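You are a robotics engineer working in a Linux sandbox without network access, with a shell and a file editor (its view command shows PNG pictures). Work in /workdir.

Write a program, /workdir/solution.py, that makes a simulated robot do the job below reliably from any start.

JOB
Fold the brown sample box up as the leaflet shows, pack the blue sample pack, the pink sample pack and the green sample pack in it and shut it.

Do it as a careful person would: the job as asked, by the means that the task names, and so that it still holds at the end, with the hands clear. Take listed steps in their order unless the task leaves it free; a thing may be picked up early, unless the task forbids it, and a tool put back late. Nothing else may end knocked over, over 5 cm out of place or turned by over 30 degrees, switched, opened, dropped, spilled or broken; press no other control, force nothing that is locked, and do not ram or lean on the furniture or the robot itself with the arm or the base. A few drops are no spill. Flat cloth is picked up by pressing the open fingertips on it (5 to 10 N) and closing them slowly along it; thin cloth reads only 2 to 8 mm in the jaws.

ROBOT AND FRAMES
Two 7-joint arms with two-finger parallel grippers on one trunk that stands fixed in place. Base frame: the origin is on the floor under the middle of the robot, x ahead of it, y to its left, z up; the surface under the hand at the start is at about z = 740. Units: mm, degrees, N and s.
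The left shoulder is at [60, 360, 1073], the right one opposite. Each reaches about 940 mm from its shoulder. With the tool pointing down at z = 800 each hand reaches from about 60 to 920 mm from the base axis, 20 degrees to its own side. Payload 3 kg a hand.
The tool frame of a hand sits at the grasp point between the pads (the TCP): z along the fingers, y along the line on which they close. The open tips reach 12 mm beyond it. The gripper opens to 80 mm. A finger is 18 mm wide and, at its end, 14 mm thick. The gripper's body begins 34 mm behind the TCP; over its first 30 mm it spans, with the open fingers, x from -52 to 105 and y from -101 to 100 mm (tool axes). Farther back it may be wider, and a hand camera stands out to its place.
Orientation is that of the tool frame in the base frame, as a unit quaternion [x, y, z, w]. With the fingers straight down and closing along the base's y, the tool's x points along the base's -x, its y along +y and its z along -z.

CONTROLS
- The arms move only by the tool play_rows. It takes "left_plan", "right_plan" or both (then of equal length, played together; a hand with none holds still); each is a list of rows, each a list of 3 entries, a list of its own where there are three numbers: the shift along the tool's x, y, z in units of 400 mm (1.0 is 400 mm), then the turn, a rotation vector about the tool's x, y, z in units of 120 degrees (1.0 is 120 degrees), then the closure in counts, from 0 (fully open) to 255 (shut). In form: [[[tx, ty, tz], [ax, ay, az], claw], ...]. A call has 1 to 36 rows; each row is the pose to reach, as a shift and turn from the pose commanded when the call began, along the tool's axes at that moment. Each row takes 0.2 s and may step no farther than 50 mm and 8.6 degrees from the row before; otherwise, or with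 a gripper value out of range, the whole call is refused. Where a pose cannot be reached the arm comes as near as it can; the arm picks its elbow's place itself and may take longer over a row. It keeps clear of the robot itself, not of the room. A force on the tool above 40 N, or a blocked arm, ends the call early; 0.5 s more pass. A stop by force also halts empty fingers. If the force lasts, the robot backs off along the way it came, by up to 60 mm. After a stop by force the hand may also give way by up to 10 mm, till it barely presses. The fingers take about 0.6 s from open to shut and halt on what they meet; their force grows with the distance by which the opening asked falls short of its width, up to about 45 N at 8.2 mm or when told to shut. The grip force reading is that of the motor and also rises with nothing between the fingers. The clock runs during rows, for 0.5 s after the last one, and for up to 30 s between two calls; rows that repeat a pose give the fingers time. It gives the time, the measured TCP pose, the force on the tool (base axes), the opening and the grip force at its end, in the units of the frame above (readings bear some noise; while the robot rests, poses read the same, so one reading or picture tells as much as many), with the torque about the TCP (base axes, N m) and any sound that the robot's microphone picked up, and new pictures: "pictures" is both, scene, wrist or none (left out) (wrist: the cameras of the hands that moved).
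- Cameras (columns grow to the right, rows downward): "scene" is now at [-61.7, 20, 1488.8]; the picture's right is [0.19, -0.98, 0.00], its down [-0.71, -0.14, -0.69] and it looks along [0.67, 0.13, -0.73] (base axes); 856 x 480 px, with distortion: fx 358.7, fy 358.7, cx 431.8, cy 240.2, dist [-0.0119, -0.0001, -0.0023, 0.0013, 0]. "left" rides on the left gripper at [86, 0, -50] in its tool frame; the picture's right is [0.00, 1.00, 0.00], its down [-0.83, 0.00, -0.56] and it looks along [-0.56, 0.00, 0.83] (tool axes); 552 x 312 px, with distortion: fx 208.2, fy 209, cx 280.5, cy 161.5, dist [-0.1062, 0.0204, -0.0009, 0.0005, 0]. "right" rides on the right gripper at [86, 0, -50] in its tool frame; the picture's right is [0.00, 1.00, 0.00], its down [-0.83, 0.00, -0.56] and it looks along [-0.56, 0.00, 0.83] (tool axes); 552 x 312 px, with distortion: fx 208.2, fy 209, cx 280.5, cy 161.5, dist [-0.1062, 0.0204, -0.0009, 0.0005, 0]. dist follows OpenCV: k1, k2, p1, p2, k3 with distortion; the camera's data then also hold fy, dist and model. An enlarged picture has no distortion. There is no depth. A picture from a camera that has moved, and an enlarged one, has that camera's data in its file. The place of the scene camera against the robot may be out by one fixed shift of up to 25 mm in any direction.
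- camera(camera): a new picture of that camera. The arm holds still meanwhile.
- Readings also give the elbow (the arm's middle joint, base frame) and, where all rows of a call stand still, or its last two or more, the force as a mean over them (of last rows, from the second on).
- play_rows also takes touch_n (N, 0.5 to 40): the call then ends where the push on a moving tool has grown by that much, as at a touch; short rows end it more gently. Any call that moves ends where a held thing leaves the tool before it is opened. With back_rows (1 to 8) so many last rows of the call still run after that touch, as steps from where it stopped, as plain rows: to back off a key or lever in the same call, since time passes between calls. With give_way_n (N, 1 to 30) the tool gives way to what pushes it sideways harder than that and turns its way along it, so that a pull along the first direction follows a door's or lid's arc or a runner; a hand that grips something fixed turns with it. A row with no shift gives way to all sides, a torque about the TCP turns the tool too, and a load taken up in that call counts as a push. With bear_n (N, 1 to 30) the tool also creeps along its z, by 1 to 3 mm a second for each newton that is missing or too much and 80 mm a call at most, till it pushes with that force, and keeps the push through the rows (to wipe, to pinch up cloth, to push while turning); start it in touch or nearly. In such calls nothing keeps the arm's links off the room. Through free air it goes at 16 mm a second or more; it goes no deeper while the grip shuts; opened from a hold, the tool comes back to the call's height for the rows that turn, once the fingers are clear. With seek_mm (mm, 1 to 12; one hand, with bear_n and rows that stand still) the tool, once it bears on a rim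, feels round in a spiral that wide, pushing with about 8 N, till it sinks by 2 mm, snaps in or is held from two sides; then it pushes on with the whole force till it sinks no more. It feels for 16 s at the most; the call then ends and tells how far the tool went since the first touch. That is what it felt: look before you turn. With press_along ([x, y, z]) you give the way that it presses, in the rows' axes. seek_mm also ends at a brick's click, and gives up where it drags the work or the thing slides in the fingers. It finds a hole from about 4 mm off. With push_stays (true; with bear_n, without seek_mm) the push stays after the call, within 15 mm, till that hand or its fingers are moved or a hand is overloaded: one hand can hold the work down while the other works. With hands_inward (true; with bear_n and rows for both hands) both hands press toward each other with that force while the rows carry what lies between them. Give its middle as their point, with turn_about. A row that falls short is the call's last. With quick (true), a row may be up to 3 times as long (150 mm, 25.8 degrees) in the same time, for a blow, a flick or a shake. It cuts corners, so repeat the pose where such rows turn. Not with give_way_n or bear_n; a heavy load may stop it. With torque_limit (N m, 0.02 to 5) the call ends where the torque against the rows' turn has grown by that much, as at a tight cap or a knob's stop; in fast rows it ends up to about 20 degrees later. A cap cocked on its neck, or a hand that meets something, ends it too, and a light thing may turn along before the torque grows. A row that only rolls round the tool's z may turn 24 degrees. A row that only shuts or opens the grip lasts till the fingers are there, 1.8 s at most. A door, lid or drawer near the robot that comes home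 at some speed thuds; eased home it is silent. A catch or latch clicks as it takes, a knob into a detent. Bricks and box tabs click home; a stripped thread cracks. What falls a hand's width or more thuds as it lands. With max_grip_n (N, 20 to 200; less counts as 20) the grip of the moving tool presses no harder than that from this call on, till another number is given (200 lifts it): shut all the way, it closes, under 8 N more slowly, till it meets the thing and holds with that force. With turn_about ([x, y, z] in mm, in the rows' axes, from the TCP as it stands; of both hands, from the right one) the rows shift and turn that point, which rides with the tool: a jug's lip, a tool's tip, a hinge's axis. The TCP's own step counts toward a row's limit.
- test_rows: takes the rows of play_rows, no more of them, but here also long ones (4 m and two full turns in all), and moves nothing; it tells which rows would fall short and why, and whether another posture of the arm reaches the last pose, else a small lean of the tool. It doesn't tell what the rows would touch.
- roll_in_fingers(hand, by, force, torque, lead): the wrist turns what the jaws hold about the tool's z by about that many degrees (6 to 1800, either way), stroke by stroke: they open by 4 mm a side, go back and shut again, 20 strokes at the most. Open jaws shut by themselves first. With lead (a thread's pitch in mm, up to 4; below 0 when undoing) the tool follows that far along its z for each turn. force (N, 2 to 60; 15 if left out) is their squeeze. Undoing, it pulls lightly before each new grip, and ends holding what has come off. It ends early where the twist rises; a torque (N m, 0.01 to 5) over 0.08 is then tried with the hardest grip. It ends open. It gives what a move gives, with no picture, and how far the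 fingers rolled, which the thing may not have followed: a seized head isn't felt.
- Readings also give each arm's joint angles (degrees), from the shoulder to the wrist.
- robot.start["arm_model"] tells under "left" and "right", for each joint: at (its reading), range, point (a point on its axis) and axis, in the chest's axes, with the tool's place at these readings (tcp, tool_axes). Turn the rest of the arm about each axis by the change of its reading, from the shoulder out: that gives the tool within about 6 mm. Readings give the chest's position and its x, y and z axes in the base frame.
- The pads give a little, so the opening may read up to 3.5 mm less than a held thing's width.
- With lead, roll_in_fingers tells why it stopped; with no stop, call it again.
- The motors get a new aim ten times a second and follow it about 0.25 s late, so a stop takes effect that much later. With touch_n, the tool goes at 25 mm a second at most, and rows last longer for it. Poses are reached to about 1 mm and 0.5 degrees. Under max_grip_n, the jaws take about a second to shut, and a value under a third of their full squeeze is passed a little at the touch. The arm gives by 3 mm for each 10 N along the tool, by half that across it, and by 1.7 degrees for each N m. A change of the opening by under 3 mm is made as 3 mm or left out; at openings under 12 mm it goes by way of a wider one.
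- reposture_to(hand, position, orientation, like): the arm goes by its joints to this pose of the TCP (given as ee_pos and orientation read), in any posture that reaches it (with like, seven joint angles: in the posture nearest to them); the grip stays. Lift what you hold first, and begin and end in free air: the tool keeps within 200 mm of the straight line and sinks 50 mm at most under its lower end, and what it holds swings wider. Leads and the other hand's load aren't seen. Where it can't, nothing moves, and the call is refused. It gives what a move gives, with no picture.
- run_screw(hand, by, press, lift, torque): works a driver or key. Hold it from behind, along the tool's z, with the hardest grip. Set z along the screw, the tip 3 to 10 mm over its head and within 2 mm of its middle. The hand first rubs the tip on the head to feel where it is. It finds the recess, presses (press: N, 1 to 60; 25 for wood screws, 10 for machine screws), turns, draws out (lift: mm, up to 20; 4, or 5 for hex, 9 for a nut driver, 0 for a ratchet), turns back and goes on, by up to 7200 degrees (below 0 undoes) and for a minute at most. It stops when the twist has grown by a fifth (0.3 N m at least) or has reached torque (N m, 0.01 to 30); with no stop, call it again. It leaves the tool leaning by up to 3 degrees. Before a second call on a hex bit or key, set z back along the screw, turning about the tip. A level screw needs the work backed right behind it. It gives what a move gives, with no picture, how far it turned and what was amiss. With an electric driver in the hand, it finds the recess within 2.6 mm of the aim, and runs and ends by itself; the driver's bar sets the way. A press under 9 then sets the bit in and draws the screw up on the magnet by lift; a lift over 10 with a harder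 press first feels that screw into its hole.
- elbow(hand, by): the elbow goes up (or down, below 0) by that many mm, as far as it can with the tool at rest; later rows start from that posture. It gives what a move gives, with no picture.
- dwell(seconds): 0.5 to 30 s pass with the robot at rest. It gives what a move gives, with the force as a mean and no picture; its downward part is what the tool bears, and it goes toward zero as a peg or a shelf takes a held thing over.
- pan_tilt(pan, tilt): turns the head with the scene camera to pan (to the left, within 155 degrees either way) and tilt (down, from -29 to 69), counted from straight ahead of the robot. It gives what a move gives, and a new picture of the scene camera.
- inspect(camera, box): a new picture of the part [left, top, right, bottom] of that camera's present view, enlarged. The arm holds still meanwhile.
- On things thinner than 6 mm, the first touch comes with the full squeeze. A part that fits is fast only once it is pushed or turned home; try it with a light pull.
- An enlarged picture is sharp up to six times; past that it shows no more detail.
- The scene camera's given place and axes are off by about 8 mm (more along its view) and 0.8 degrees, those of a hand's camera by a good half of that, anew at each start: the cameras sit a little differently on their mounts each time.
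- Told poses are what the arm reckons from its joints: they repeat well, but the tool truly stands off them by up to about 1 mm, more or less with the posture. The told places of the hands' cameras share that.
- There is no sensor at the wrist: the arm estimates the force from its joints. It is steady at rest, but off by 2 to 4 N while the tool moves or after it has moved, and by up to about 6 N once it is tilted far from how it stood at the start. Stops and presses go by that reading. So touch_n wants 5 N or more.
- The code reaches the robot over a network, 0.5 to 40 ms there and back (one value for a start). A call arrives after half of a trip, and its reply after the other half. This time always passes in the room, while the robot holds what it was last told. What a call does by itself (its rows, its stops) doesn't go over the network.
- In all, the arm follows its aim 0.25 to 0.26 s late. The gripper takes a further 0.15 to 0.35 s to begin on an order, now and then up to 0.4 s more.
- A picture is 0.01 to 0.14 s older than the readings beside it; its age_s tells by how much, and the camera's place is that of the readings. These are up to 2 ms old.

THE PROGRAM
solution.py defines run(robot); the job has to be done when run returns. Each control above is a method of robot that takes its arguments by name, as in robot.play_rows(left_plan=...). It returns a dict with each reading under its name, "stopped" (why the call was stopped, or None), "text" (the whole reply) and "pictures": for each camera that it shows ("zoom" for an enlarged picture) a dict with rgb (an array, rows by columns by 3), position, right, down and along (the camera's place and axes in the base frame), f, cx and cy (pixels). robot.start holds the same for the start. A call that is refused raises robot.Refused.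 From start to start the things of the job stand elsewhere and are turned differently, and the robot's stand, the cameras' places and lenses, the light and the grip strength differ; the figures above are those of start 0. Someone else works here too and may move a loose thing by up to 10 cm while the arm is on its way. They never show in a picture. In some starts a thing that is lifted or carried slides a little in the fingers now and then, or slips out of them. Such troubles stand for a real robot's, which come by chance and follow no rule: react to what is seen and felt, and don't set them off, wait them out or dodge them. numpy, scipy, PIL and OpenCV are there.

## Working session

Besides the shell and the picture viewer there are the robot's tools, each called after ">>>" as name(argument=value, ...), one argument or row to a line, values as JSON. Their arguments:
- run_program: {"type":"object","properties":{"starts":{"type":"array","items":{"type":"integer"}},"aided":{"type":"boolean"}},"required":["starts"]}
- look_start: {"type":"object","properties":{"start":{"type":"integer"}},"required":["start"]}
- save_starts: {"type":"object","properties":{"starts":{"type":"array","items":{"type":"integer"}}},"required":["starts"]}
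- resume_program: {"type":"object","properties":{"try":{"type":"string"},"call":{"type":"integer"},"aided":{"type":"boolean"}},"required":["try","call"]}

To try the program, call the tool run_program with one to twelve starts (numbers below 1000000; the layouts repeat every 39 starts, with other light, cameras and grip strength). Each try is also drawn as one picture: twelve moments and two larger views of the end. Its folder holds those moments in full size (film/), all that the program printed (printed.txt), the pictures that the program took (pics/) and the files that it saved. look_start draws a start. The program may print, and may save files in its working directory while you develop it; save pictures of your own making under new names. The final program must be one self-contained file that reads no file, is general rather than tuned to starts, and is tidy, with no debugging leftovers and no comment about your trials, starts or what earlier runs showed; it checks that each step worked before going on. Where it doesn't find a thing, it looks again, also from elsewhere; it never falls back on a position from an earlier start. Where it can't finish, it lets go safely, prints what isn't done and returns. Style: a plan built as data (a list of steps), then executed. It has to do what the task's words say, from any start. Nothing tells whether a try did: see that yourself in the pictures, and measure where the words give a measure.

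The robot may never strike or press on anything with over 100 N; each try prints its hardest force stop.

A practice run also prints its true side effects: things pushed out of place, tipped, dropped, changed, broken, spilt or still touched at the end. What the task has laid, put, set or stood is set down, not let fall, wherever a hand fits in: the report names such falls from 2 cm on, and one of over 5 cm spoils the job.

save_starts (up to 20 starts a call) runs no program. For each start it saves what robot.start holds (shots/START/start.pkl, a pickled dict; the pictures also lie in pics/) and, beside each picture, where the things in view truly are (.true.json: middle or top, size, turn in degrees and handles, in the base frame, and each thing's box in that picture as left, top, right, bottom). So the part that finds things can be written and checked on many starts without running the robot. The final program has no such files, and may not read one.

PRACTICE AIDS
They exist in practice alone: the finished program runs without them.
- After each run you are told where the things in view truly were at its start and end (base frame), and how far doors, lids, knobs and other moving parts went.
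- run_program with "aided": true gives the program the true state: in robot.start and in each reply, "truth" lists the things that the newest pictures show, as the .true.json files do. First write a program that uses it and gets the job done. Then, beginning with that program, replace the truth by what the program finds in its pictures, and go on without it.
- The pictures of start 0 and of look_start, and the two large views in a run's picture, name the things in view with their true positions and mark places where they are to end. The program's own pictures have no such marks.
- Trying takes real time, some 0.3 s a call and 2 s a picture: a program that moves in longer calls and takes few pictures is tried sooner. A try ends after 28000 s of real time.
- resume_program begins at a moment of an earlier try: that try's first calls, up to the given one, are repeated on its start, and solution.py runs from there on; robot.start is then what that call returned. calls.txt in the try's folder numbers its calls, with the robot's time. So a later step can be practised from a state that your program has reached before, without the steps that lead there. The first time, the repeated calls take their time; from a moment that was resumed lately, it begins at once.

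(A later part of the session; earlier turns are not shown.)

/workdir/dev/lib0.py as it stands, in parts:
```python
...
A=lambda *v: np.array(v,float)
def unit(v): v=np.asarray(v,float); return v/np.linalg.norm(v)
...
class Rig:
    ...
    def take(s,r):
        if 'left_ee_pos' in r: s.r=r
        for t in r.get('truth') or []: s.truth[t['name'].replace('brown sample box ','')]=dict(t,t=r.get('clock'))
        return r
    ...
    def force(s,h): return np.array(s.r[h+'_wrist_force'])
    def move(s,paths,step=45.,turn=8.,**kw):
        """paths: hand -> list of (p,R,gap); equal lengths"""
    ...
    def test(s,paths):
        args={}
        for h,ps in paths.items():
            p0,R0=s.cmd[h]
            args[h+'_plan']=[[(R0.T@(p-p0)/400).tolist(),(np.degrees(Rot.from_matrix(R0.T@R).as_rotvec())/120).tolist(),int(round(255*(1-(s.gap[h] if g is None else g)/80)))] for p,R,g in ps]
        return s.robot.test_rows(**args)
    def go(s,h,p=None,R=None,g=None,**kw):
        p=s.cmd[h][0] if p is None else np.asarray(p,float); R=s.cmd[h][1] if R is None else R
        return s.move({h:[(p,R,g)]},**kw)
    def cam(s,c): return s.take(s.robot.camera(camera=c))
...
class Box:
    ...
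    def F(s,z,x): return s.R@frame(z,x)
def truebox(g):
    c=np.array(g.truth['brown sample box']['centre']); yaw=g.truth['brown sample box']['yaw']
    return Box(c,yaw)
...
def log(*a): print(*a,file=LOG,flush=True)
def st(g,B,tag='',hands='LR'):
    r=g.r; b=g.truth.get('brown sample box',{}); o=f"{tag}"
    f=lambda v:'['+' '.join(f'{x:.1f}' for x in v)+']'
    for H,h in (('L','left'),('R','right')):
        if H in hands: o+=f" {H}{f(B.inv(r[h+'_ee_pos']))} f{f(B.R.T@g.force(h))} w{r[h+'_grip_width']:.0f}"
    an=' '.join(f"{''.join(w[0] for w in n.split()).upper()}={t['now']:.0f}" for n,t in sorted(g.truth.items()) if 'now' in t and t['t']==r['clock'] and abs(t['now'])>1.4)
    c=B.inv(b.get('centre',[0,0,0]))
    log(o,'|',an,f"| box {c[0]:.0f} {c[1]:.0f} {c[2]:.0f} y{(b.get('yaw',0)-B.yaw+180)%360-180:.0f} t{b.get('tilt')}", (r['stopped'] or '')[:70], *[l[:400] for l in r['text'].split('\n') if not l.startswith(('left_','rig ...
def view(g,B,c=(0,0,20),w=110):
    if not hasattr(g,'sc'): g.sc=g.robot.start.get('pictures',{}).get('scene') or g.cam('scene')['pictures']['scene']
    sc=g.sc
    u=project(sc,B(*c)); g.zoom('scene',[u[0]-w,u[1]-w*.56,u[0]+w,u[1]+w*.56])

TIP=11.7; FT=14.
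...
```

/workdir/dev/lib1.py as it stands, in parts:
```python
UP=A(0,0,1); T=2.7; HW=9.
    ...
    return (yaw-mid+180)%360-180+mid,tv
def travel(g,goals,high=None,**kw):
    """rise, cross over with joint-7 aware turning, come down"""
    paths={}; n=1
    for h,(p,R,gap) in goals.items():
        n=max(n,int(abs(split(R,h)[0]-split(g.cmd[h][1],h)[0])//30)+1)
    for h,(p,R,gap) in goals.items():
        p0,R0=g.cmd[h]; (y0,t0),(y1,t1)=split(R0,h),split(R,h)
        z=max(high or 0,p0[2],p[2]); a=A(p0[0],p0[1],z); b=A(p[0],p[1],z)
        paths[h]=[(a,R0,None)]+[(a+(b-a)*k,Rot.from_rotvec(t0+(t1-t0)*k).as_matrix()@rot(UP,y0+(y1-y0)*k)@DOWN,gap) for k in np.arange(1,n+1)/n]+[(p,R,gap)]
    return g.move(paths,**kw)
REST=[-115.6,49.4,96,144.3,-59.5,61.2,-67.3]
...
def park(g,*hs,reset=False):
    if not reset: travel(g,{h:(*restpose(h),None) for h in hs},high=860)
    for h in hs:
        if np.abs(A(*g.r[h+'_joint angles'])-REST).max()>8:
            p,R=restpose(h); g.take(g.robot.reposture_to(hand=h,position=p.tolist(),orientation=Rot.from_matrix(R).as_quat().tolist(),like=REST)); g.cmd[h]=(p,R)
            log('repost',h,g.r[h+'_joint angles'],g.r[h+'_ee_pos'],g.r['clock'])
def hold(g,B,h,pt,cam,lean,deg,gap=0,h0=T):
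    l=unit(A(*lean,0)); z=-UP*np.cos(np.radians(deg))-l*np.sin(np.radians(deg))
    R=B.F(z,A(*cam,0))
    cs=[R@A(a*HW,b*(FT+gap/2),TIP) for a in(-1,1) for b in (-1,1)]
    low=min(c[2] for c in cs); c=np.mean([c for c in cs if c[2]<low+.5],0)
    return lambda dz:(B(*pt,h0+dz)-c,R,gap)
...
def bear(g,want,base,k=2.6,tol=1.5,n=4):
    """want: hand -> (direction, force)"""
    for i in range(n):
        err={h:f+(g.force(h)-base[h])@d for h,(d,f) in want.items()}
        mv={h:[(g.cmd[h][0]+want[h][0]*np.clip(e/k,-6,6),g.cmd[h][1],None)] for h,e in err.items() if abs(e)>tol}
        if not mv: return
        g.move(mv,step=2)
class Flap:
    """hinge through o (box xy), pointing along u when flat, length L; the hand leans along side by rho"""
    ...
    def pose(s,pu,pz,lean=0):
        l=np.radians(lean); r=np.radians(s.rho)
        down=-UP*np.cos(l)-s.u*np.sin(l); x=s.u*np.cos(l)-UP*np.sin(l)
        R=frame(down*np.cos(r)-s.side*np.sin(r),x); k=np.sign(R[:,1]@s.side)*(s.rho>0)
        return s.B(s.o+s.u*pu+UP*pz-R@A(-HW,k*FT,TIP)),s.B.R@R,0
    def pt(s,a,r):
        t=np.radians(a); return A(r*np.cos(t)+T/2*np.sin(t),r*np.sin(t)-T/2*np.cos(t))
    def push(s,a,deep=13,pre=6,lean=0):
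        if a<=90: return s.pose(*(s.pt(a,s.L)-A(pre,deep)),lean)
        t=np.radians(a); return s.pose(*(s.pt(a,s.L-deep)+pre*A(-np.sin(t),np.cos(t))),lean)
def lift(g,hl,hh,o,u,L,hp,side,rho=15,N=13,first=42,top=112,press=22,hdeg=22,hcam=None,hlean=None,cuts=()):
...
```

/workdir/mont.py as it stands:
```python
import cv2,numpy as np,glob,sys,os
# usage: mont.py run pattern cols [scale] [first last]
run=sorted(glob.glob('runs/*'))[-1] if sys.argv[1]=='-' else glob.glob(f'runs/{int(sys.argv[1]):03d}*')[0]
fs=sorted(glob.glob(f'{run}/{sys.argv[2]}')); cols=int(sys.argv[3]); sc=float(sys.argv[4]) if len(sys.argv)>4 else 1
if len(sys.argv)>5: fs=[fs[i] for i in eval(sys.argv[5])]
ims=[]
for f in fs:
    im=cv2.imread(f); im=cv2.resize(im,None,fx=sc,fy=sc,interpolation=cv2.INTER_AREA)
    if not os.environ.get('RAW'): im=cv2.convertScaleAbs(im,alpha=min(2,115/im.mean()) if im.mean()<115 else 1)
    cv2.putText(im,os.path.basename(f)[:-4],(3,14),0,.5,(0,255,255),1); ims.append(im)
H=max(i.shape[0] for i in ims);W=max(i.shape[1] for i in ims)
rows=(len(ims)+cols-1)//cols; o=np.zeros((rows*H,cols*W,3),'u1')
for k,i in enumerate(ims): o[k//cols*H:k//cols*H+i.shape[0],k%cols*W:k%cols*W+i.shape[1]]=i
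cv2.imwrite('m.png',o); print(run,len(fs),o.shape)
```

View /workdir/m.png

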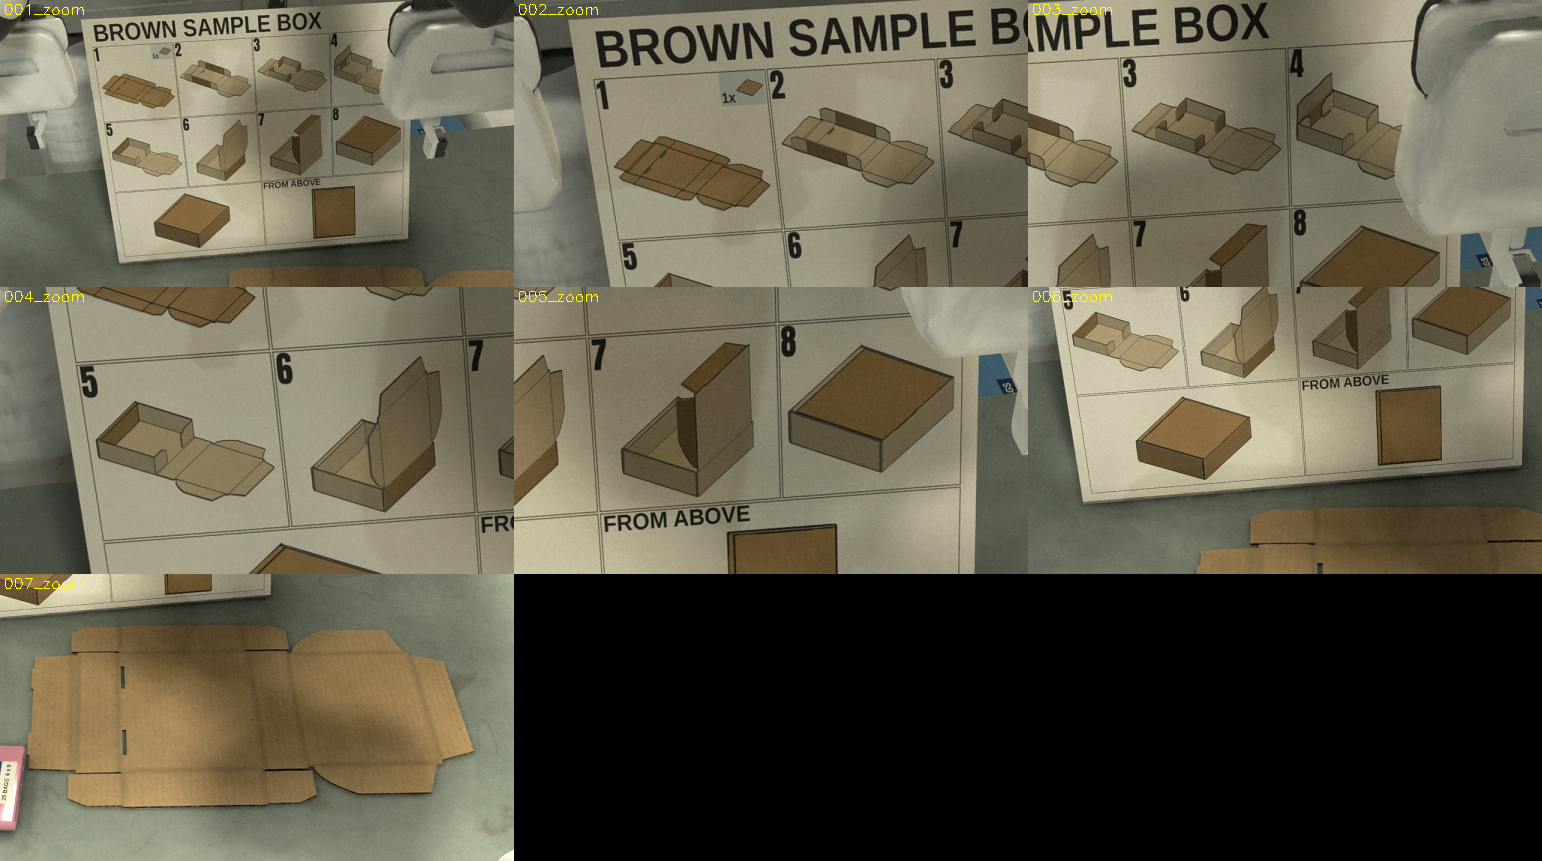

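```bash
cd /workdir; cat > dev/lib2.py <<'EOF'

def crease(g,hl,hh,o,u,L,hp,side,top,rho=12,hdeg=12,N=13,first=42,press=22,wait=5,hcam=None,hlean=None,cuts=()):
    B=truebox(g); u=A(*u); side=A(*side); U=B.R@A(*u,0)
    H=hold(g,B,hh,hp,-u if hcam is None else hcam,-side if hlean is None else hlean,hdeg); F=Flap(B,o,u,L,side,rho)
    travel(g,{hh:H(6),hl:F.pose(L+5,4)},high=850)
    base={h:g.force(h) for h in (hl,hh)}
    g.move({hh:[H(-7)],hl:[F.pose(L+5,-2.3)]},step=4)
    bear(g,{hh:(-UP,press),hl:(-UP,2)},base)
    g.go(hl,g.cmd[hl][0]-U*10,step=2)
    bear(g,{hl:(-U,N)},base,k=1.8); st(g,B,'in')
    p,R=g.cmd[hl]; d=(g.pose(hl)[0]-p)@U; rows=[]
    for a in range(3,first+1,3):
        q=F.pt(a,L-d)-F.pt(0,L-d); rows.append((p+U*q[0]+UP*q[1],R,0))
    g.move({hl:rows}); st(g,B,f'first d{d:.1f}',hl[0].upper())
    a0=first-22
    g.move({hl:[F.pose(*(F.pt(first-10,L)+A(8,4))),F.pose(L+8,F.pt(a0,L)[1]),F.pose(L+5,max(0,F.pt(a0,L)[1]-13))]},step=10); st(g,B,'again',hl[0].upper())
    rows=[]
    for a in [*range(a0,top,5),top]:
        rows.append(F.push(a,pre=np.interp(a,[60,120],[6,2])))
        if a in cuts: g.move({hl:rows}); rows=[]; st(g,B,f'b{a}',hl[0].upper())
    if rows: g.move({hl:rows})
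    g.take(g.robot.dwell(seconds=wait)); st(g,B,'top')
    back=[F.push(a,pre=0) for a in np.linspace(top,top*.55,6)]
    g.move({hl:back+[(back[-1][0]+UP*50,R,0)],hh:[(*g.cmd[hh],0)]*6+[H(70)]}); st(g,B,'off','')
EOF
cat > mk <<'EOF'
#!/bin/bash
cd /workdir; cat dev/lib0.py dev/lib1.py dev/lib2.py dev/$1.py > solution.py
EOF
cat > dev/e11.py <<'EOF'
def run(robot):
    g=Rig(robot); B=truebox(g); st(g,B)
    park(g,'left','right',reset=True)
    crease(g,'left','right',(91.5,-20),(1,0),48.1,(-35,20),(0,-1),142,cuts=(130,))
    crease(g,'right','left',(-91.5,20),(-1,0),48.1,(35,-20),(0,1),142,cuts=(130,))
    park(g,'left','right'); st(g,B,'end')
    view(g,truebox(g))
EOF
./mk e11
```

```text
(no output)
```

>>> run_program(
  starts=[30],
  aided=true,
)

```text
start 30: the program ran to its end; ended at 74 s after 35 calls; force stops 0; side effects: none; picture: runs/023_start30/film.png
truly, at the start (base frame, mm): brown sample box middle [572.0, -144.0, 741.0], turned 167.0 degrees; blue sample pack middle [436.0, 266.0, 749.0], turned 95.0 degrees; brown sample box inside top [572.0, -146.0, 743.0], turned 167.0 degrees; pink sample pack middle [534.0, 167.0, 749.0], turned -6.0 degrees; green sample pack middle [673.0, 184.0, 749.0], turned -93.0 degrees; brown sample box right side middle [459.0, -119.0, 741.0], turned to 0.0 degrees (shut 90.0, open 0.0); brown sample box back wall middle [549.0, -248.0, 741.0], turned to -0.0 degrees (shut 90.0, open 0.0); brown sample box right back ear middle [436.0, -221.0, 741.0], turned to 0.0 degrees (shut 90.0, open 0.0); brown sample box front wall middle [596.0, -41.0, 741.0], turned to -0.0 degrees (shut 90.0, open 0.0); brown sample box right front ear middle [483.0, -14.0, 741.0], turned to -0.0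 degrees (shut 90.0, open 0.0); brown sample box left side middle [685.0, -170.0, 741.0], turned to 0.0 degrees (shut 90.0, open 0.0); brown sample box wall top middle [602.0, -15.0, 741.0], turned to -0.0 degrees (shut 90.0, open 0.0); brown sample box left back ear middle [662.0, -273.0, 741.0], turned to 0.0 degrees (shut 90.0, open 0.0); brown sample box lid middle [527.0, -346.0, 741.0], turned to 0.0 degrees (shut 90.0, open 0.0); brown sample box right lid wing middle [423.0, -325.0, 741.0], turned to 0.0 degrees (shut 90.0, open 0.0); brown sample box inner wall middle [608.0, 12.0, 741.0], turned to 0.0 degrees (shut 90.0, open 0.0)
truly, at the end (base frame, mm): brown sample box middle [659.0, -178.0, 742.0], turned 160.0 degrees; blue sample pack middle [436.0, 266.0, 749.0], turned 95.0 degrees; brown sample box inside top [658.0, -179.0, 743.0], turned 160.0 degrees; pink sample pack middle [534.0, 167.0, 749.0], turned -6.0 degrees; green sample pack middle [673.0, 184.0, 749.0], turned -93.0 degrees; brown sample box lid flap middle [557.0, -462.0, 742.0], turned to 0.0 degrees (shut 90.0, open 0.0); brown sample box right lid wing middle [489.0, -339.0, 742.0], turned to 0.0 degrees (shut 90.0, open 0.0); brown sample box lid middle [590.0, -372.0, 741.0], turned to 0.1 degrees (shut 90.0, open 0.0); brown sample box left lid wing middle [688.0, -410.0, 742.0], turned to 0.3 degrees (shut 90.0, open 0.0); brown sample box right back ear middle [524.0, -241.0, 761.0], turned to 0.0 degrees (shut 90.0, open 0.0); brown sample box back wall middle [623.0, -277.0, 742.0], turned to -0.1 degrees (shut 90.0, open 0.0); brown sample box left back ear middle [732.0, -316.0, 742.0], turned to 0.2 degrees (shut 90.0, open 0.0); brown sample box right side middle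 [560.0, -142.0, 761.0], turned to 54.6 degrees (shut 90.0, open 0.0)
truly, parts that move: brown sample box right side turns from 90 (shut) to 0 (open) degrees: 0 at the start, 0 to 96.9 on the way, 54.6 at the end; brown sample box back wall turns from 90 (shut) to 0 (open) degrees: -0 at the start, -0.1 to 0.1 on the way, -0.1 at the end; brown sample box right back ear turns from 90 (shut) to 0 (open) degrees: 0 at the start, 0 to 0.1 on the way, 0 at the end; brown sample box front wall turns from 90 (shut) to 0 (open) degrees: -0 at the start, -0 to 0.2 on the way, -0 at the end; brown sample box right front ear turns from 90 (shut) to 0 (open) degrees: -0 at the start, -0 to -0 on the way, -0 at the end; brown sample box left side turns from 90 (shut) to 0 (open) degrees: 0 at the start, 0 to 0.5 on the way, 0.5 at the end; brown sample box wall top turns from 90 (shut) to 0 (open) degrees: -0 at the start, -0 to -0 on the way, -0 at the end; brown sample box left back ear turns from 90 (shut) to 0 (open) degrees: 0 at the start, 0 to 0.2 on the way, 0.2 at the end
```

```bash
cd /workdir; ./L; tail -3 runs/023*/calls.txt
```

```text
 L[170.1 -370.5 328.3] f[0.0 0.0 0.0] w80 R[42.0 34.3 322.7] f[0.0 0.0 0.0] w80 |  | box 0 0 1 y0 t0 
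repost left [-115.6, 48.7, 95.9, 144.1, -58.7, 60.8, -67.6] [470.5, 500.3, 930.2] 4.2
repost right [-115.8, 48.9, 96.0, 144.2, -58.9, 60.9, -67.8] [470.2, -500.5, 930.1] 8.7
in L[144.4 -7.2 14.3] f[10.6 -0.2 6.3] w0 R[-38.0 8.4 15.8] f[-4.5 1.4 19.2] w0 |  | box -4 -1 1 y0 t0 
first d4.7 L[134.5 -8.6 41.4] f[12.6 0.1 3.2] w0 | RS=34 | box -4 -1 1 y0 t0 
again L[153.6 -8.9 18.4] f[-0.3 0.7 -1.4] w0 | RS=11 | box -4 -1 1 y0 t0 
b130 L[100.3 -8.4 51.1] f[4.7 0.1 1.0] w0 | RS=86 | box -5 -1 1 y0 t0  left hand out of reach, approached as far as the arm can: row 16 (row 16: the arm would meet the other arm; short by 4.0 mm and 0.0 degrees)
top L[100.2 -8.4 51.1] f[4.6 0.1 0.8] w0 R[-38.5 8.1 15.7] f[-5.8 1.0 19.8] w0 | RS=86 | box -5 -1 1 y0 t0 
off | RS=86 | box -5 -1 1 y0 t0  left hand out of reach, approached as far as the arm can: row 1 (row 1: the arm would meet the other arm; short by 30.0 mm and 0.0 degrees)
in L[38.7 -5.6 14.3] f[11.3 -2.0 16.5] w0 R[-34.6 11.8 17.4] f[-0.4 0.6 2.8] w0 | RS=93 | box -65 7 1 y-8 t0  right hand out of reach, approached as far as the arm can: row 2 (row 2: the arm would meet the other arm; short by 3.0 mm and 0.0 degrees) stops so f
first d0.0 R[-34.6 11.8 17.4] f[-0.4 0.7 2.8] w0 | RS=93 | box -65 7 1 y-8 t0  right hand out of reach, approached as far as the arm can: row 2 (row 2: the arm would meet the other arm; short by 5.0 mm and 0.0 degrees) stops so far: 1
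again R[-153.5 8.1 17.8] f[-3.7 0.7 4.3] w0 | RS=68 | box -83 10 2 y-8 t0  stops so far: 1
b130 R[-77.1 8.2 40.8] f[-1.4 1.4 0.4] w0 | RS=67 | box -84 10 2 y-8 t0  stops so far: 1
top L[38.5 -5.6 14.2] f[11.2 -2.1 16.7] w0 R[-72.1 8.4 35.5] f[-0.6 2.4 0.7] w0 | RS=67 | box -85 11 2 y-8 t0  stops so far: 1
off | RS=55 | box -88 15 2 y-7 t0  stops so far: 1
repost left [-115.6, 48.5, 96.1, 144.2, -58.7, 60.9, -67.6] [469.9, 499.8, 930.3] 74.3
end L[244.3 -604.3 190.3] f[0.6 1.4 -0.2] w0 R[18.5 369.7 188.2] f[-0.5 1.6 -0.5] w0 | RS=55 | box -92 14 2 y-7 t0  stops so far: 1
33 73.2 s play_rows
34 74.3 s reposture_to
35 74.3 s inspect
```

```bash
cd /workdir; python3 - <<'EOF'
import re
s=open('dev/lib1.py').read()
s=s.replace('''def travel(g,goals,high=None,**kw):
    """rise, cross over with joint-7 aware turning, come down"""
''','''def travel(g,goals,high=None,**kw): return g.move(route(g,goals,high),**kw)
def route(g,goals,high=None):
    """rise, cross over with joint-7 aware turning, come down"""
''').replace('''+[(p,R,gap)]
    return g.move(paths,**kw)''','''+[(p,R,gap)]
    return paths''')
s=s.replace('''        if a<=90: return s.pose(*(s.pt(a,s.L)-A(pre,deep)),lean)
''','''        l=np.radians(lean)
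        if a<=90-lean: return s.pose(*(s.pt(a,s.L)-A(pre,0)-deep*A(np.sin(l),np.cos(l))),lean)
''')
open('dev/lib1.py','w').write(s)
EOF
cat > dev/e12.py <<'EOF'
import re
def margin(g,goals,h):
    P=route(g,goals,900); o='left' if h=='right' else 'right'
    n=len(P[h]); d=unit(goals[o][0]-goals[h][0]); 
    P[h][n-2]=(P[h][n-2][0]-d*80,*P[h][n-2][1:]); P[h][n-1]=(P[h][n-1][0]-d*80,*P[h][n-1][1:])
    for k in range(1,21): P[h].append((goals[h][0]+d*(k*10-80),*goals[h][1:])); P[o].append(goals[o])
    t=g.test(P)['text']
    m=re.search(r'row (\d+)',t)
    return (10*(int(m.group(1))-n)-80 if m else None),t
def run(robot):
    g=Rig(robot)
    park(g,'left','right',reset=True)
    first=True
    for c in ((572,-144),(520,-30),(660,-30)):
      B=Box(c,180)
      for sgn,hl,hh in ((1,'left','right'),(-1,'right','left')):
        for rho,hdeg,lean in ((12,12,0),(12,22,0),(12,12,20),(0,12,20),(0,0,20),(0,0,30)):
            F=Flap(B,(91.5*sgn,-20*sgn),(sgn,0),48.1,(0,-sgn),rho); H=hold(g,B,hh,(-35*sgn,20*sgn),(-sgn,0),(0,sgn),hdeg)
            m,t=margin(g,{hl:F.push(140,pre=2,lean=lean),hh:H(0)},hl)
            log(c,hl,rho,hdeg,lean,m,t[:600] if first else re.findall(r'row \d+[^;]*',t)[:1]); first=False
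EOF
./mk e12
```

```text
(no output)
```

>>> run_program(
  starts=[30],
  aided=true,
)

```text
start 30: the program ran to its end; ended at 10 s after 38 calls; force stops 0; side effects: none; picture: runs/024_start30/film.png
truly, at the start (base frame, mm): brown sample box middle [572.0, -144.0, 741.0], turned 167.0 degrees; blue sample pack middle [436.0, 266.0, 749.0], turned 95.0 degrees; brown sample box inside top [572.0, -146.0, 743.0], turned 167.0 degrees; pink sample pack middle [534.0, 167.0, 749.0], turned -6.0 degrees; green sample pack middle [673.0, 184.0, 749.0], turned -93.0 degrees; brown sample box right side middle [459.0, -119.0, 741.0], turned to 0.0 degrees (shut 90.0, open 0.0); brown sample box back wall middle [549.0, -248.0, 741.0], turned to -0.0 degrees (shut 90.0, open 0.0); brown sample box right back ear middle [436.0, -221.0, 741.0], turned to 0.0 degrees (shut 90.0, open 0.0); brown sample box front wall middle [596.0, -41.0, 741.0], turned to -0.0 degrees (shut 90.0, open 0.0); brown sample box right front ear middle [483.0, -14.0, 741.0], turned to -0.0 degrees (shut 90.0, open 0.0); brown sample box left side middle [685.0, -170.0, 741.0], turned to 0.0 degrees (shut 90.0, open 0.0); brown sample box wall top middle [602.0, -15.0, 741.0], turned to -0.0 degrees (shut 90.0, open 0.0); brown sample box left back ear middle [662.0, -273.0, 741.0], turned to 0.0 degrees (shut 90.0, open 0.0); brown sample box lid middle [527.0, -346.0, 741.0], turned to 0.0 degrees (shut 90.0, open 0.0); brown sample box right lid wing middle [423.0, -325.0, 741.0], turned to 0.0 degrees (shut 90.0, open 0.0); brown sample box inner wall middle [608.0, 12.0, 741.0], turned to 0.0 degrees (shut 90.0, open 0.0)
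truly, at the end (base frame, mm): brown sample box middle [572.0, -144.0, 741.0], turned 167.0 degrees; blue sample pack middle [436.0, 266.0, 749.0], turned 95.0 degrees; brown sample box inside top [572.0, -146.0, 743.0], turned 167.0 degrees; pink sample pack middle [534.0, 167.0, 749.0], turned -6.0 degrees; green sample pack middle [673.0, 184.0, 749.0], turned -93.0 degrees; brown sample box lid flap middle [505.0, -439.0, 741.0], turned to 0.0 degrees (shut 90.0, open 0.0); brown sample box lid middle [527.0, -346.0, 741.0], turned to 0.0 degrees (shut 90.0, open 0.0); brown sample box right lid wing middle [423.0, -325.0, 741.0], turned to 0.0 degrees (shut 90.0, open 0.0); brown sample box left lid wing middle [629.0, -372.0, 741.0], turned to 0.0 degrees (shut 90.0, open 0.0); brown sample box back wall middle [549.0, -248.0, 741.0], turned to -0.0 degrees (shut 90.0, open 0.0); brown sample box right back ear middle [436.0, -221.0, 741.0], turned to 0.0 degrees (shut 90.0, open 0.0); brown sample box left back ear middle [662.0, -273.0, 741.0], turned to 0.0 degrees (shut 90.0, open 0.0); brown sample box right side middle [459.0, -119.0, 741.0], turned to 0.0 degrees (shut 90.0, open 0.0); brown sample box left side middle [685.0, -170.0, 741.0], turned to 0.0 degrees (shut 90.0, open 0.0)
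truly, parts that move: brown sample box right side turns from 90 (shut) to 0 (open) degrees: 0 at the start, 0 to 0 on the way, 0 at the end; brown sample box back wall turns from 90 (shut) to 0 (open) degrees: -0 at the start, -0 to -0 on the way, -0 at the end; brown sample box right back ear turns from 90 (shut) to 0 (open) degrees: 0 at the start, 0 to 0 on the way, 0 at the end; brown sample box front wall turns from 90 (shut) to 0 (open) degrees: -0 at the start, -0 to -0 on the way, -0 at the end; brown sample box right front ear turns from 90 (shut) to 0 (open) degrees: -0 at the start, -0 to -0 on the way, -0 at the end; brown sample box left side turns from 90 (shut) to 0 (open) degrees: 0 at the start, 0 to 0 on the way, 0 at the end; brown sample box wall top turns from 90 (shut) to 0 (open) degrees: -0 at the start, -0 to -0 on the way, -0 at the end; brown sample box left back ear turns from 90 (shut) to 0 (open) degrees: 0 at the start, 0 to 0 on the way, 0 at the end
```

```bash
cd /workdir; cat runs/024*/log.txt | cut -c1-400
```

```text
repost left [-115.6, 48.7, 95.9, 144.1, -58.7, 60.8, -67.6] [470.5, 500.3, 930.2] 4.2
repost right [-115.8, 48.9, 96.0, 144.2, -58.9, 60.9, -67.8] [470.2, -500.5, 930.1] 8.7
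(572, -144) left 12 12 0 -40 left hand would fall short: row 10, 11, 12, 13, 14, 15, 16, 17, 18, 19, 20, 21, 22, 23, 24, 25, 26 (row 10: the arm would meet the other arm; short by 4.0 mm and 0.0 degrees; another posture of the arm reaches the last pose)
(572, -144) left 12 22 0 -20 ['row 12, 13, 14, 15, 16, 17, 18, 19, 20, 21, 22, 23, 24, 25, 26 (row 12: the arm would meet the other arm']
(572, -144) left 12 12 20 120 ['row 26 (row 26: the arm would meet the other arm']
(572, -144) left 0 12 20 50 ['row 19, 20, 21, 22, 23, 24, 25, 26 (row 19: the arm would meet the other arm']
(572, -144) left 0 0 20 20 ['row 16, 17, 18, 19, 20, 21, 22, 23, 24, 25, 26 (row 16: the arm would meet the other arm']
(572, -144) left 0 0 30 40 ['row 18, 19, 20, 21, 22, 23, 24, 25, 26 (row 18: the arm would meet the other arm']
(572, -144) right 12 12 0 40 ['row 18, 19, 20, 21, 22, 23, 24, 25, 26 (row 18: the arm would meet the other arm']
(572, -144) right 12 22 0 40 ['row 18, 19, 20, 21, 22, 23, 24, 25, 26 (row 18: the arm would meet the other arm']
(572, -144) right 12 12 20 90 ['row 23, 24, 25, 26 (row 23: the arm would meet the other arm']
(572, -144) right 0 12 20 60 ['row 20, 21, 22, 23, 24, 25, 26 (row 20: the arm would meet the other arm']
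(572, -144) right 0 0 20 0 ['row 14, 15, 16, 17, 18, 19, 20, 21, 22, 23, 24, 25, 26 (row 14: the arm would meet the other arm']
(572, -144) right 0 0 30 30 ['row 17, 18, 19, 20, 21, 22, 23, 24, 25, 26 (row 17: the arm would meet the other arm']
(520, -30) left 12 12 0 60 ['row 20, 21, 22, 23, 24, 25, 26 (row 20: the arm would meet the other arm']
(520, -30) left 12 22 0 70 ['row 21, 22, 23, 24, 25, 26 (row 21: the arm would meet the other arm']
(520, -30) left 12 12 20 120 ['row 26 (row 26: the arm would meet the other arm']
(520, -30) left 0 12 20 90 ['row 23, 24, 25, 26 (row 23: the arm would meet the other arm']
(520, -30) left 0 0 20 50 ['row 19, 20, 21, 22, 23, 24, 25, 26 (row 19: the arm would meet the other arm']
(520, -30) left 0 0 30 70 ['row 21, 22, 23, 24, 25, 26 (row 21: the arm would meet the other arm']
(520, -30) right 12 12 0 40 ['row 18, 19, 20, 21, 22, 23, 24, 25, 26 (row 18: the arm would meet the other arm']
(520, -30) right 12 22 0 40 ['row 18, 19, 20, 21, 22, 23, 24, 25, 26 (row 18: the arm would meet the other arm']
(520, -30) right 12 12 20 90 ['row 23, 24, 25, 26 (row 23: the arm would meet the other arm']
(520, -30) right 0 12 20 90 ['row 23, 24, 25, 26 (row 23: the arm would meet the other arm']
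(520, -30) right 0 0 20 10 ['row 15, 17, 18, 19, 20, 21, 22, 23, 24, 25, 26 (row 15: the arm would meet the other arm']
(520, -30) right 0 0 30 50 ['row 19, 20, 21, 22, 23, 24, 25, 26 (row 19: the arm would meet the other arm']
(660, -30) left 12 12 0 -50 ['row 9, 10, 11, 12, 13, 14, 15, 16, 17, 18, 19, 20, 21, 22, 23, 24, 25, 26 (row 9: the arm would meet the other arm']
(660, -30) left 12 22 0 -30 ['row 11, 12, 13, 14, 15, 16, 17, 18, 19, 20, 21, 22, 23, 24, 25, 26 (row 11: the arm would meet the other arm']
(660, -30) left 12 12 20 120 ['row 26 (row 26: the arm would meet the other arm']
(660, -30) left 0 12 20 30 ['row 17, 18, 19, 20, 21, 22, 23, 24, 25, 26 (row 17: the arm would meet the other arm']
(660, -30) left 0 0 20 0 ['row 14, 15, 16, 17, 18, 19, 20, 21, 22, 23, 24, 25, 26 (row 14: the arm would meet the other arm']
(660, -30) left 0 0 30 30 ['row 17, 18, 19, 20, 21, 22, 23, 24, 25, 26 (row 17: the arm would meet the other arm']
(660, -30) right 12 12 0 40 ['row 18, 19, 20, 21, 22, 23, 24, 25, 26 (row 18: the arm would meet the other arm']
(660, -30) right 12 22 0 40 ['row 18, 19, 20, 21, 22, 23, 24, 25, 26 (row 18: the arm would meet the other arm']
(660, -30) right 12 12 20 -90 ['row 5, 6, 7, 8, 9, 10, 11, 12, 13, 16, 23, 24, 25, 26 (row 5: the arm is stretched']
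(660, -30) right 0 12 20 -90 ['row 5, 6, 7, 8, 9, 10, 11, 12, 13, 14, 15, 16, 17, 18, 19, 20, 21, 22, 23, 24, 25, 26 (row 5: the arm is stretched']
(660, -30) right 0 0 20 -90 ['row 5, 6, 7, 8, 9, 10, 11, 12, 13, 14, 15, 16, 17, 18, 19, 20, 21, 22, 23, 24, 25, 26 (row 5: the arm is stretched']
(660, -30) right 0 0 30 -90 ['row 5, 6, 7, 8, 9, 10, 11, 12, 13, 14, 15, 16, 17, 18, 19, 20, 21, 22, 23, 24, 25, 26 (row 5: the arm is stretched']
```

```bash
cd /workdir; python3 - <<'EOF'
s=open('dev/lib2.py').read()
s=s.replace("cuts=()):","cuts=(),lean=((40,90),(0,20))):")
s=s.replace("pre=np.interp(a,[60,120],[6,2])))","pre=np.interp(a,[60,120],[6,2]),lean=np.interp(a,*lean)))")
s=s.replace("back=[F.push(a,pre=0) for","back=[F.push(a,pre=0,lean=np.interp(a,*lean)) for")
s=s.replace("(back[-1][0]+UP*50,R,0)","(back[-1][0]+UP*50,back[-1][1],0)")
s="FAR=((70,130),(0,12))\n"+s
open('dev/lib2.py','w').write(s)
s=open('dev/e11.py').read()
s=s.replace("(0,1),142,cuts=(130,))","(0,1),142,cuts=(130,),lean=FAR)")
open('dev/e11.py','w').write(s)
EOF
./mk e11
```

```text
(no output)
```

>>> run_program(
  starts=[30],
  aided=true,
)

```text
start 30: the program ran to its end; ended at 70 s after 29 calls; force stops 0; side effects: none; picture: runs/025_start30/film.png
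truly, at the start (base frame, mm): brown sample box middle [572.0, -144.0, 741.0], turned 167.0 degrees; blue sample pack middle [436.0, 266.0, 749.0], turned 95.0 degrees; brown sample box inside top [572.0, -146.0, 743.0], turned 167.0 degrees; pink sample pack middle [534.0, 167.0, 749.0], turned -6.0 degrees; green sample pack middle [673.0, 184.0, 749.0], turned -93.0 degrees; brown sample box right side middle [459.0, -119.0, 741.0], turned to 0.0 degrees (shut 90.0, open 0.0); brown sample box back wall middle [549.0, -248.0, 741.0], turned to -0.0 degrees (shut 90.0, open 0.0); brown sample box right back ear middle [436.0, -221.0, 741.0], turned to 0.0 degrees (shut 90.0, open 0.0); brown sample box front wall middle [596.0, -41.0, 741.0], turned to -0.0 degrees (shut 90.0, open 0.0); brown sample box right front ear middle [483.0, -14.0, 741.0], turned to -0.0 degrees (shut 90.0, open 0.0); brown sample box left side middle [685.0, -170.0, 741.0], turned to 0.0 degrees (shut 90.0, open 0.0); brown sample box wall top middle [602.0, -15.0, 741.0], turned to -0.0 degrees (shut 90.0, open 0.0); brown sample box left back ear middle [662.0, -273.0, 741.0], turned to 0.0 degrees (shut 90.0, open 0.0); brown sample box lid middle [527.0, -346.0, 741.0], turned to 0.0 degrees (shut 90.0, open 0.0); brown sample box right lid wing middle [423.0, -325.0, 741.0], turned to 0.0 degrees (shut 90.0, open 0.0); brown sample box inner wall middle [608.0, 12.0, 741.0], turned to 0.0 degrees (shut 90.0, open 0.0)
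truly, at the end (base frame, mm): brown sample box middle [574.0, -146.0, 741.0], turned 166.0 degrees; blue sample pack middle [436.0, 266.0, 749.0], turned 95.0 degrees; brown sample box inside top [573.0, -148.0, 743.0], turned 166.0 degrees; pink sample pack middle [534.0, 167.0, 749.0], turned -6.0 degrees; green sample pack middle [673.0, 184.0, 749.0], turned -93.0 degrees; brown sample box lid flap middle [502.0, -440.0, 741.0], turned to 0.0 degrees (shut 90.0, open 0.0); brown sample box lid middle [525.0, -346.0, 742.0], turned to -0.0 degrees (shut 90.0, open 0.0); brown sample box right lid wing middle [422.0, -324.0, 742.0], turned to 0.0 degrees (shut 90.0, open 0.0); brown sample box left lid wing middle [627.0, -374.0, 742.0], turned to 0.0 degrees (shut 90.0, open 0.0); brown sample box right back ear middle [455.0, -225.0, 765.0], turned to -1.1 degrees (shut 90.0, open 0.0); brown sample box back wall middle [549.0, -249.0, 742.0], turned to 0.0 degrees (shut 90.0, open 0.0); brown sample box left back ear middle [642.0, -271.0, 765.0], turned to -0.9 degrees (shut 90.0, open 0.0); brown sample box right side middle [480.0, -123.0, 765.0], turned to 78.2 degrees (shut 90.0, open 0.0); brown sample box left side middle [667.0, -169.0, 765.0], turned to 79.8 degrees (shut 90.0, open 0.0)
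truly, parts that move: brown sample box right side turns from 90 (shut) to 0 (open) degrees: 0 at the start, 0 to 134.8 on the way, 78.2 at the end; brown sample box back wall turns from 90 (shut) to 0 (open) degrees: -0 at the start, -0 to 0.1 on the way, 0 at the end; brown sample box right back ear turns from 90 (shut) to 0 (open) degrees: 0 at the start, -1.2 to 0.2 on the way, -1.1 at the end; brown sample box front wall turns from 90 (shut) to 0 (open) degrees: -0 at the start, -0 to 0.2 on the way, 0.1 at the end; brown sample box right front ear turns from 90 (shut) to 0 (open) degrees: -0 at the start, -1.2 to -0 on the way, -1.2 at the end; brown sample box left side turns from 90 (shut) to 0 (open) degrees: 0 at the start, 0 to 137.2 on the way, 79.8 at the end; brown sample box wall top turns from 90 (shut) to 0 (open) degrees: -0 at the start, -0 to -0 on the way, -0 at the end; brown sample box left back ear turns from 90 (shut) to 0 (open) degrees: 0 at the start, -5.4 to 0.2 on the way, -0.9 at the end
```

```bash
cd /workdir; ./L; tail -1 runs/025*/calls.txt
```

```text
 L[170.1 -370.5 328.3] f[0.0 0.0 0.0] w80 R[42.0 34.3 322.7] f[0.0 0.0 0.0] w80 |  | box 0 0 1 y0 t0 
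repost left [-115.6, 48.7, 95.9, 144.1, -58.7, 60.8, -67.6] [470.5, 500.3, 930.2] 4.2
repost right [-115.8, 48.9, 96.0, 144.2, -58.9, 60.9, -67.8] [470.2, -500.5, 930.1] 8.7
in L[145.3 -7.4 14.4] f[10.4 -0.7 4.7] w0 R[-37.4 8.1 15.6] f[-3.3 1.0 20.0] w0 |  | box -3 -1 1 y0 t0 
first d4.6 L[135.5 -8.5 41.3] f[12.0 -0.4 1.9] w0 | RS=34 | box -4 -1 1 y0 t0 
again L[154.2 -8.5 18.0] f[1.1 -1.3 -1.8] w0 | RS=11 | box -4 -1 1 y0 t0 
b130 L[82.3 -8.0 40.4] f[2.8 -0.8 1.9] w0 | RS=123 | box -5 -0 1 y0 t0 
top L[76.9 -8.2 35.9] f[0.2 -1.1 3.7] w0 R[-38.9 8.3 15.6] f[-6.8 1.0 20.0] w0 | RS=135 | box -5 -0 1 y0 t0 
off | RS=78 | box -3 0 1 y0 t0 
in L[34.3 -8.8 15.2] f[5.8 -4.5 19.8] w0 R[-147.9 10.4 15.4] f[-13.3 0.8 -0.4] w0 | RS=78 | box 0 0 1 y0 t0 
first d4.3 R[-136.9 11.1 43.7] f[-9.9 5.7 -1.7] w0 | LS=37 RS=78 | box 1 1 1 y0 t0 
again R[-153.2 8.6 18.1] f[0.1 1.0 -0.7] w0 | LS=13 RS=78 | box -0 1 1 y0 t0 
b130 R[-81.2 9.0 42.6] f[-3.1 2.6 4.0] w0 | LS=128 RS=78 | box 1 1 1 y-1 t0 
top L[34.6 -7.7 15.3] f[5.1 -2.5 19.6] w0 R[-76.3 9.0 38.6] f[-4.6 2.5 5.7] w0 | LBE=-5 LFE=-5 LS=137 RS=78 | box 1 1 1 y-1 t0 
off | LS=80 RS=78 | box 1 1 1 y-1 t0 
repost left [-115.7, 48.8, 96.0, 144.2, -59.0, 60.8, -67.5] [470.2, 500.2, 930.3] 70.3
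end L[244.1 -604.8 190.3] f[-1.1 -0.1 -2.5] w0 R[19.8 369.6 190.1] f[0.6 1.2 0.3] w0 | LS=80 RS=78 | box -2 1 1 y-1 t0 
29 70.4 s inspect
```

```bash
cd /workdir; cat >> dev/lib2.py <<'EOF'

def earpose(B,sx,sy,e,rho,off=0,sig=79,zt=24):
    """closed fingers, long axis along box x, camera away from the tray; a corner touches the ear"""
    s=np.radians(sig); t=np.radians(e)
    er=A(sx*np.cos(s),0,np.sin(s)); n=A(-sx*np.sin(s),0,np.cos(s)); y=A(0,sy,0)
    d=y*np.cos(t)+n*np.sin(t); m=y*np.sin(t)-n*np.cos(t)
    r=np.interp(e,[60,90],[42,zt-4])
    c=A(sx*91.5,sy*78.2,T/2)+er*r+d*rho+m*(T/2+off)
    k=np.interp(e,[75,105],[1,-1])
    p=A(c[0]+sx*FT*k,c[1]+sy*HW,zt+TIP)
    return B(p),B.F(-UP,y),0
def ears(g,hl,hh,sy,hp,top=165,wait=5,cuts=()):
    B=truebox(g); H=hold(g,B,hh,hp,(0,-sy),(0,-sy),0)
    for i,sx in enumerate((-1,1)):
        E=lambda e,off=0:earpose(B,sx,sy,e,40,off)
        if i==0:
            travel(g,{hh:H(6),hl:E(0,8)},high=850); base={hh:g.force(hh)}
            g.move({hh:[H(-7)]},step=4); bear(g,{hh:(-UP,20)},base)
        else: travel(g,{hl:E(0,8)},high=820)
        st(g,B,'at')
        rows=[]
        for e in [*range(0,top,10),top]:
            rows.append(E(e))
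            if e in cuts: g.move({hl:rows}); rows=[]; st(g,B,f'e{e}',hl[0].upper())
        g.move({hl:rows}); g.take(g.robot.dwell(seconds=wait)); st(g,B,'top',hl[0].upper())
        back=[E(e) for e in np.linspace(top,80,6)]
        g.move({hl:back+[(back[-1][0]+UP*50,back[-1][1],0)]}); st(g,B,'off','')
    g.move({hh:[H(70)]})
EOF
cat > dev/e13.py <<'EOF'
def run(robot):
    g=Rig(robot); g.cam('scene'); B=truebox(g); st(g,B)
    ears(g,'left','right',-1,(0,190),cuts=(50,90,130))
    ears(g,'right','left',1,(0,-160))
    park(g,'left','right'); g.cam('scene'); st(g,B,'end')
    view(g,truebox(g))
EOF
./mk e13
```

```text
(no output)
```

>>> resume_program(
  try="025_start30",
  call=28,
  aided=true,
)

```text
start 30: the program ran to its end; ended at 143 s after 34 calls; force stops 1, the hardest at 43 N; side effects: none; picture: runs/026_start30/film.png
truly, at the start (base frame, mm): brown sample box middle [572.0, -144.0, 741.0], turned 167.0 degrees; blue sample pack middle [436.0, 266.0, 749.0], turned 95.0 degrees; brown sample box inside top [572.0, -146.0, 743.0], turned 167.0 degrees; pink sample pack middle [534.0, 167.0, 749.0], turned -6.0 degrees; green sample pack middle [673.0, 184.0, 749.0], turned -93.0 degrees; brown sample box right side middle [459.0, -119.0, 741.0], turned to 0.0 degrees (shut 90.0, open 0.0); brown sample box back wall middle [549.0, -248.0, 741.0], turned to -0.0 degrees (shut 90.0, open 0.0); brown sample box right back ear middle [436.0, -221.0, 741.0], turned to 0.0 degrees (shut 90.0, open 0.0); brown sample box front wall middle [596.0, -41.0, 741.0], turned to -0.0 degrees (shut 90.0, open 0.0); brown sample box right front ear middle [483.0, -14.0, 741.0], turned to -0.0 degrees (shut 90.0, open 0.0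); brown sample box left side middle [685.0, -170.0, 741.0], turned to 0.0 degrees (shut 90.0, open 0.0); brown sample box wall top middle [602.0, -15.0, 741.0], turned to -0.0 degrees (shut 90.0, open 0.0); brown sample box left back ear middle [662.0, -273.0, 741.0], turned to 0.0 degrees (shut 90.0, open 0.0); brown sample box lid middle [527.0, -346.0, 741.0], turned to 0.0 degrees (shut 90.0, open 0.0); brown sample box right lid wing middle [423.0, -325.0, 741.0], turned to 0.0 degrees (shut 90.0, open 0.0); brown sample box inner wall middle [608.0, 12.0, 741.0], turned to 0.0 degrees (shut 90.0, open 0.0)
truly, at the end (base frame, mm): brown sample box middle [526.0, -183.0, 742.0], turned 174.0 degrees; blue sample pack middle [436.0, 266.0, 749.0], turned 95.0 degrees; brown sample box inside top [526.0, -185.0, 743.0], turned 174.0 degrees; pink sample pack middle [534.0, 167.0, 749.0], turned -6.0 degrees; green sample pack middle [673.0, 184.0, 749.0], turned -93.0 degrees; brown sample box lid flap middle [492.0, -483.0, 742.0], turned to 0.4 degrees (shut 90.0, open 0.0); brown sample box lid middle [503.0, -388.0, 741.0], turned to 0.0 degrees (shut 90.0, open 0.0); brown sample box right lid wing middle [398.0, -379.0, 742.0], turned to 1.3 degrees (shut 90.0, open 0.0); brown sample box left lid wing middle [607.0, -403.0, 742.0], turned to 0.7 degrees (shut 90.0, open 0.0); brown sample box back wall middle [514.0, -288.0, 742.0], turned to 0.0 degrees (shut 90.0, open 0.0); brown sample box right back ear middle [443.0, -253.0, 774.0], turned to 89.0 degrees (shut 90.0, open 0.0); brown sample box left back ear middle [591.0, -268.0, 773.0], turned to 91.7 degrees (shut 90.0, open 0.0); brown sample box right side middle [426.0, -172.0, 764.0], turned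 to 68.4 degrees (shut 90.0, open 0.0); brown sample box left side middle [625.0, -194.0, 764.0], turned to 70.8 degrees (shut 90.0, open 0.0)
truly, parts that move: brown sample box right side turns from 90 (shut) to 0 (open) degrees: 0 at the start, 0 to 134.8 on the way, 68.4 at the end; brown sample box back wall turns from 90 (shut) to 0 (open) degrees: -0 at the start, -0.1 to 2.3 on the way, 0 at the end; brown sample box right back ear turns from 90 (shut) to 0 (open) degrees: 0 at the start, -1.2 to 153.1 on the way, 89 at the end; brown sample box front wall turns from 90 (shut) to 0 (open) degrees: -0 at the start, -13.5 to 0.2 on the way, -0.1 at the end; brown sample box right front ear turns from 90 (shut) to 0 (open) degrees: -0 at the start, -1.2 to -0 on the way, -1 at the end; brown sample box left side turns from 90 (shut) to 0 (open) degrees: 0 at the start, 0 to 137.2 on the way, 70.8 at the end; brown sample box wall top turns from 90 (shut) to 0 (open) degrees: -0 at the start, -0.2 to 7.1 on the way, -0.2 at the end; brown sample box left back ear turns from 90 (shut) to 0 (open) degrees: 0 at the start, -5.4 to 157 on the way, 91.7 at the end
```

```bash
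cd /workdir; ./L; tail -1 runs/026*/calls.txt;  python3 mont.py - 'pics/*zoom.png' 1 1
```

```text
 L[257.0 -601.8 190.2] f[-1.1 -0.1 -2.5] w0 R[15.5 368.3 189.9] f[0.5 1.2 0.3] w0 |  | box 0 0 1 y0 t0 
at L[-122.0 -127.2 35.9] f[-0.7 1.4 -1.5] w0 R[-0.8 190.7 15.1] f[2.4 4.3 21.0] w0 | LS=80 | box 0 0 2 y0 t0 
e50 L[-85.3 -117.1 37.2] f[-2.0 -8.5 1.3] w0 | FW=-4 LFE=26 LS=102 WT=2 | box 0 0 3 y0 t1 
e90 L[-62.7 -102.9 41.4] f[-7.6 -21.1 11.3] w0 | BW=2 FW=-14 IW=4 LFE=46 LS=104 WT=7 | box 9 6 6 y3 t3 
e130 L[-54.3 -93.6 41.0] f[0.2 3.6 -2.6] w0 | LFE=22 LS=80 | box 37 47 2 y7 t0 stopped in row 3 (right hand): the force on the tool passed its limit  stops so far: 1, the hardest at 43 N
top L[-71.7 -52.2 36.5] f[-0.2 0.9 -1.3] w0 | LFE=22 LS=80 | box 37 47 2 y7 t0  stops so far: 1, the hardest at 43 N
off | LFE=22 LS=80 | box 38 48 2 y8 t0  stops so far: 1, the hardest at 43 N
at L[120.7 -129.4 36.1] f[-0.4 2.1 -1.7] w0 R[-0.7 195.8 15.3] f[-0.4 0.2 5.0] w0 |  | box 38 48 1 y8 t0  stops so far: 1, the hardest at 43 N
e50 L[82.4 -116.9 36.7] f[1.0 0.0 -0.7] w0 | LFE=22 | box 38 48 1 y8 t0  stops so far: 1, the hardest at 43 N
e90 L[54.7 -91.6 36.6] f[-0.5 -0.5 0.0] w0 | LFE=22 | box 38 48 2 y8 t0  stops so far: 1, the hardest at 43 N
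e130 L[48.0 -65.7 36.3] f[-1.1 -1.3 -0.1] w0 | LFE=22 | box 38 48 2 y8 t0  stops so far: 1, the hardest at 43 N
top L[68.0 -52.1 35.8] f[0.1 0.9 0.8] w0 | LFE=22 RS=78 | box 38 48 2 y8 t0  stops so far: 1, the hardest at 43 N
off | LFE=22 | box 38 48 2 y8 t0  stops so far: 1, the hardest at 43 N
at L[-2.4 -163.0 14.7] f[5.2 -4.4 19.3] w0 R[-122.6 132.8 42.4] f[-1.8 1.0 -0.4] w0 | LFE=22 LS=80 RS=78 | box 0 0 2 y0 t0  stops so far: 1, the hardest at 43 N
top R[-70.0 54.3 42.1] f[0.2 0.6 0.4] w0 | LBE=157 LFE=22 LS=71 | box 0 0 2 y0 t0  stops so far: 1, the hardest at 43 N
off | LBE=92 LFE=22 LS=71 | box 0 0 2 y0 t0  stops so far: 1, the hardest at 43 N
at L[-2.8 -162.7 14.8] f[3.6 -3.1 19.7] w0 R[122.3 132.4 42.4] f[-0.6 0.9 1.1] w0 | LFE=22 LS=71 RS=78 | box 0 0 2 y0 t0  stops so far: 1, the hardest at 43 N
top R[68.9 54.3 42.1] f[-1.6 1.9 0.6] w0 | LBE=92 LFE=22 RBE=152 RS=68 | box 0 0 2 y0 t0  stops so far: 1, the hardest at 43 N
off | LBE=92 LFE=22 RBE=89 RS=68 | box 0 0 2 y0 t0  stops so far: 1, the hardest at 43 N
end L[258.1 -603.8 192.8] f[-0.3 0.3 0.0] w0 R[14.4 373.2 197.9] f[-1.5 -0.2 -1.2] w0 |  | box 38 48 2 y8 t0  stops so far: 1, the hardest at 43 N
62 142.8 s inspect
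runs/026_start30 1 (479, 856, 3)
```

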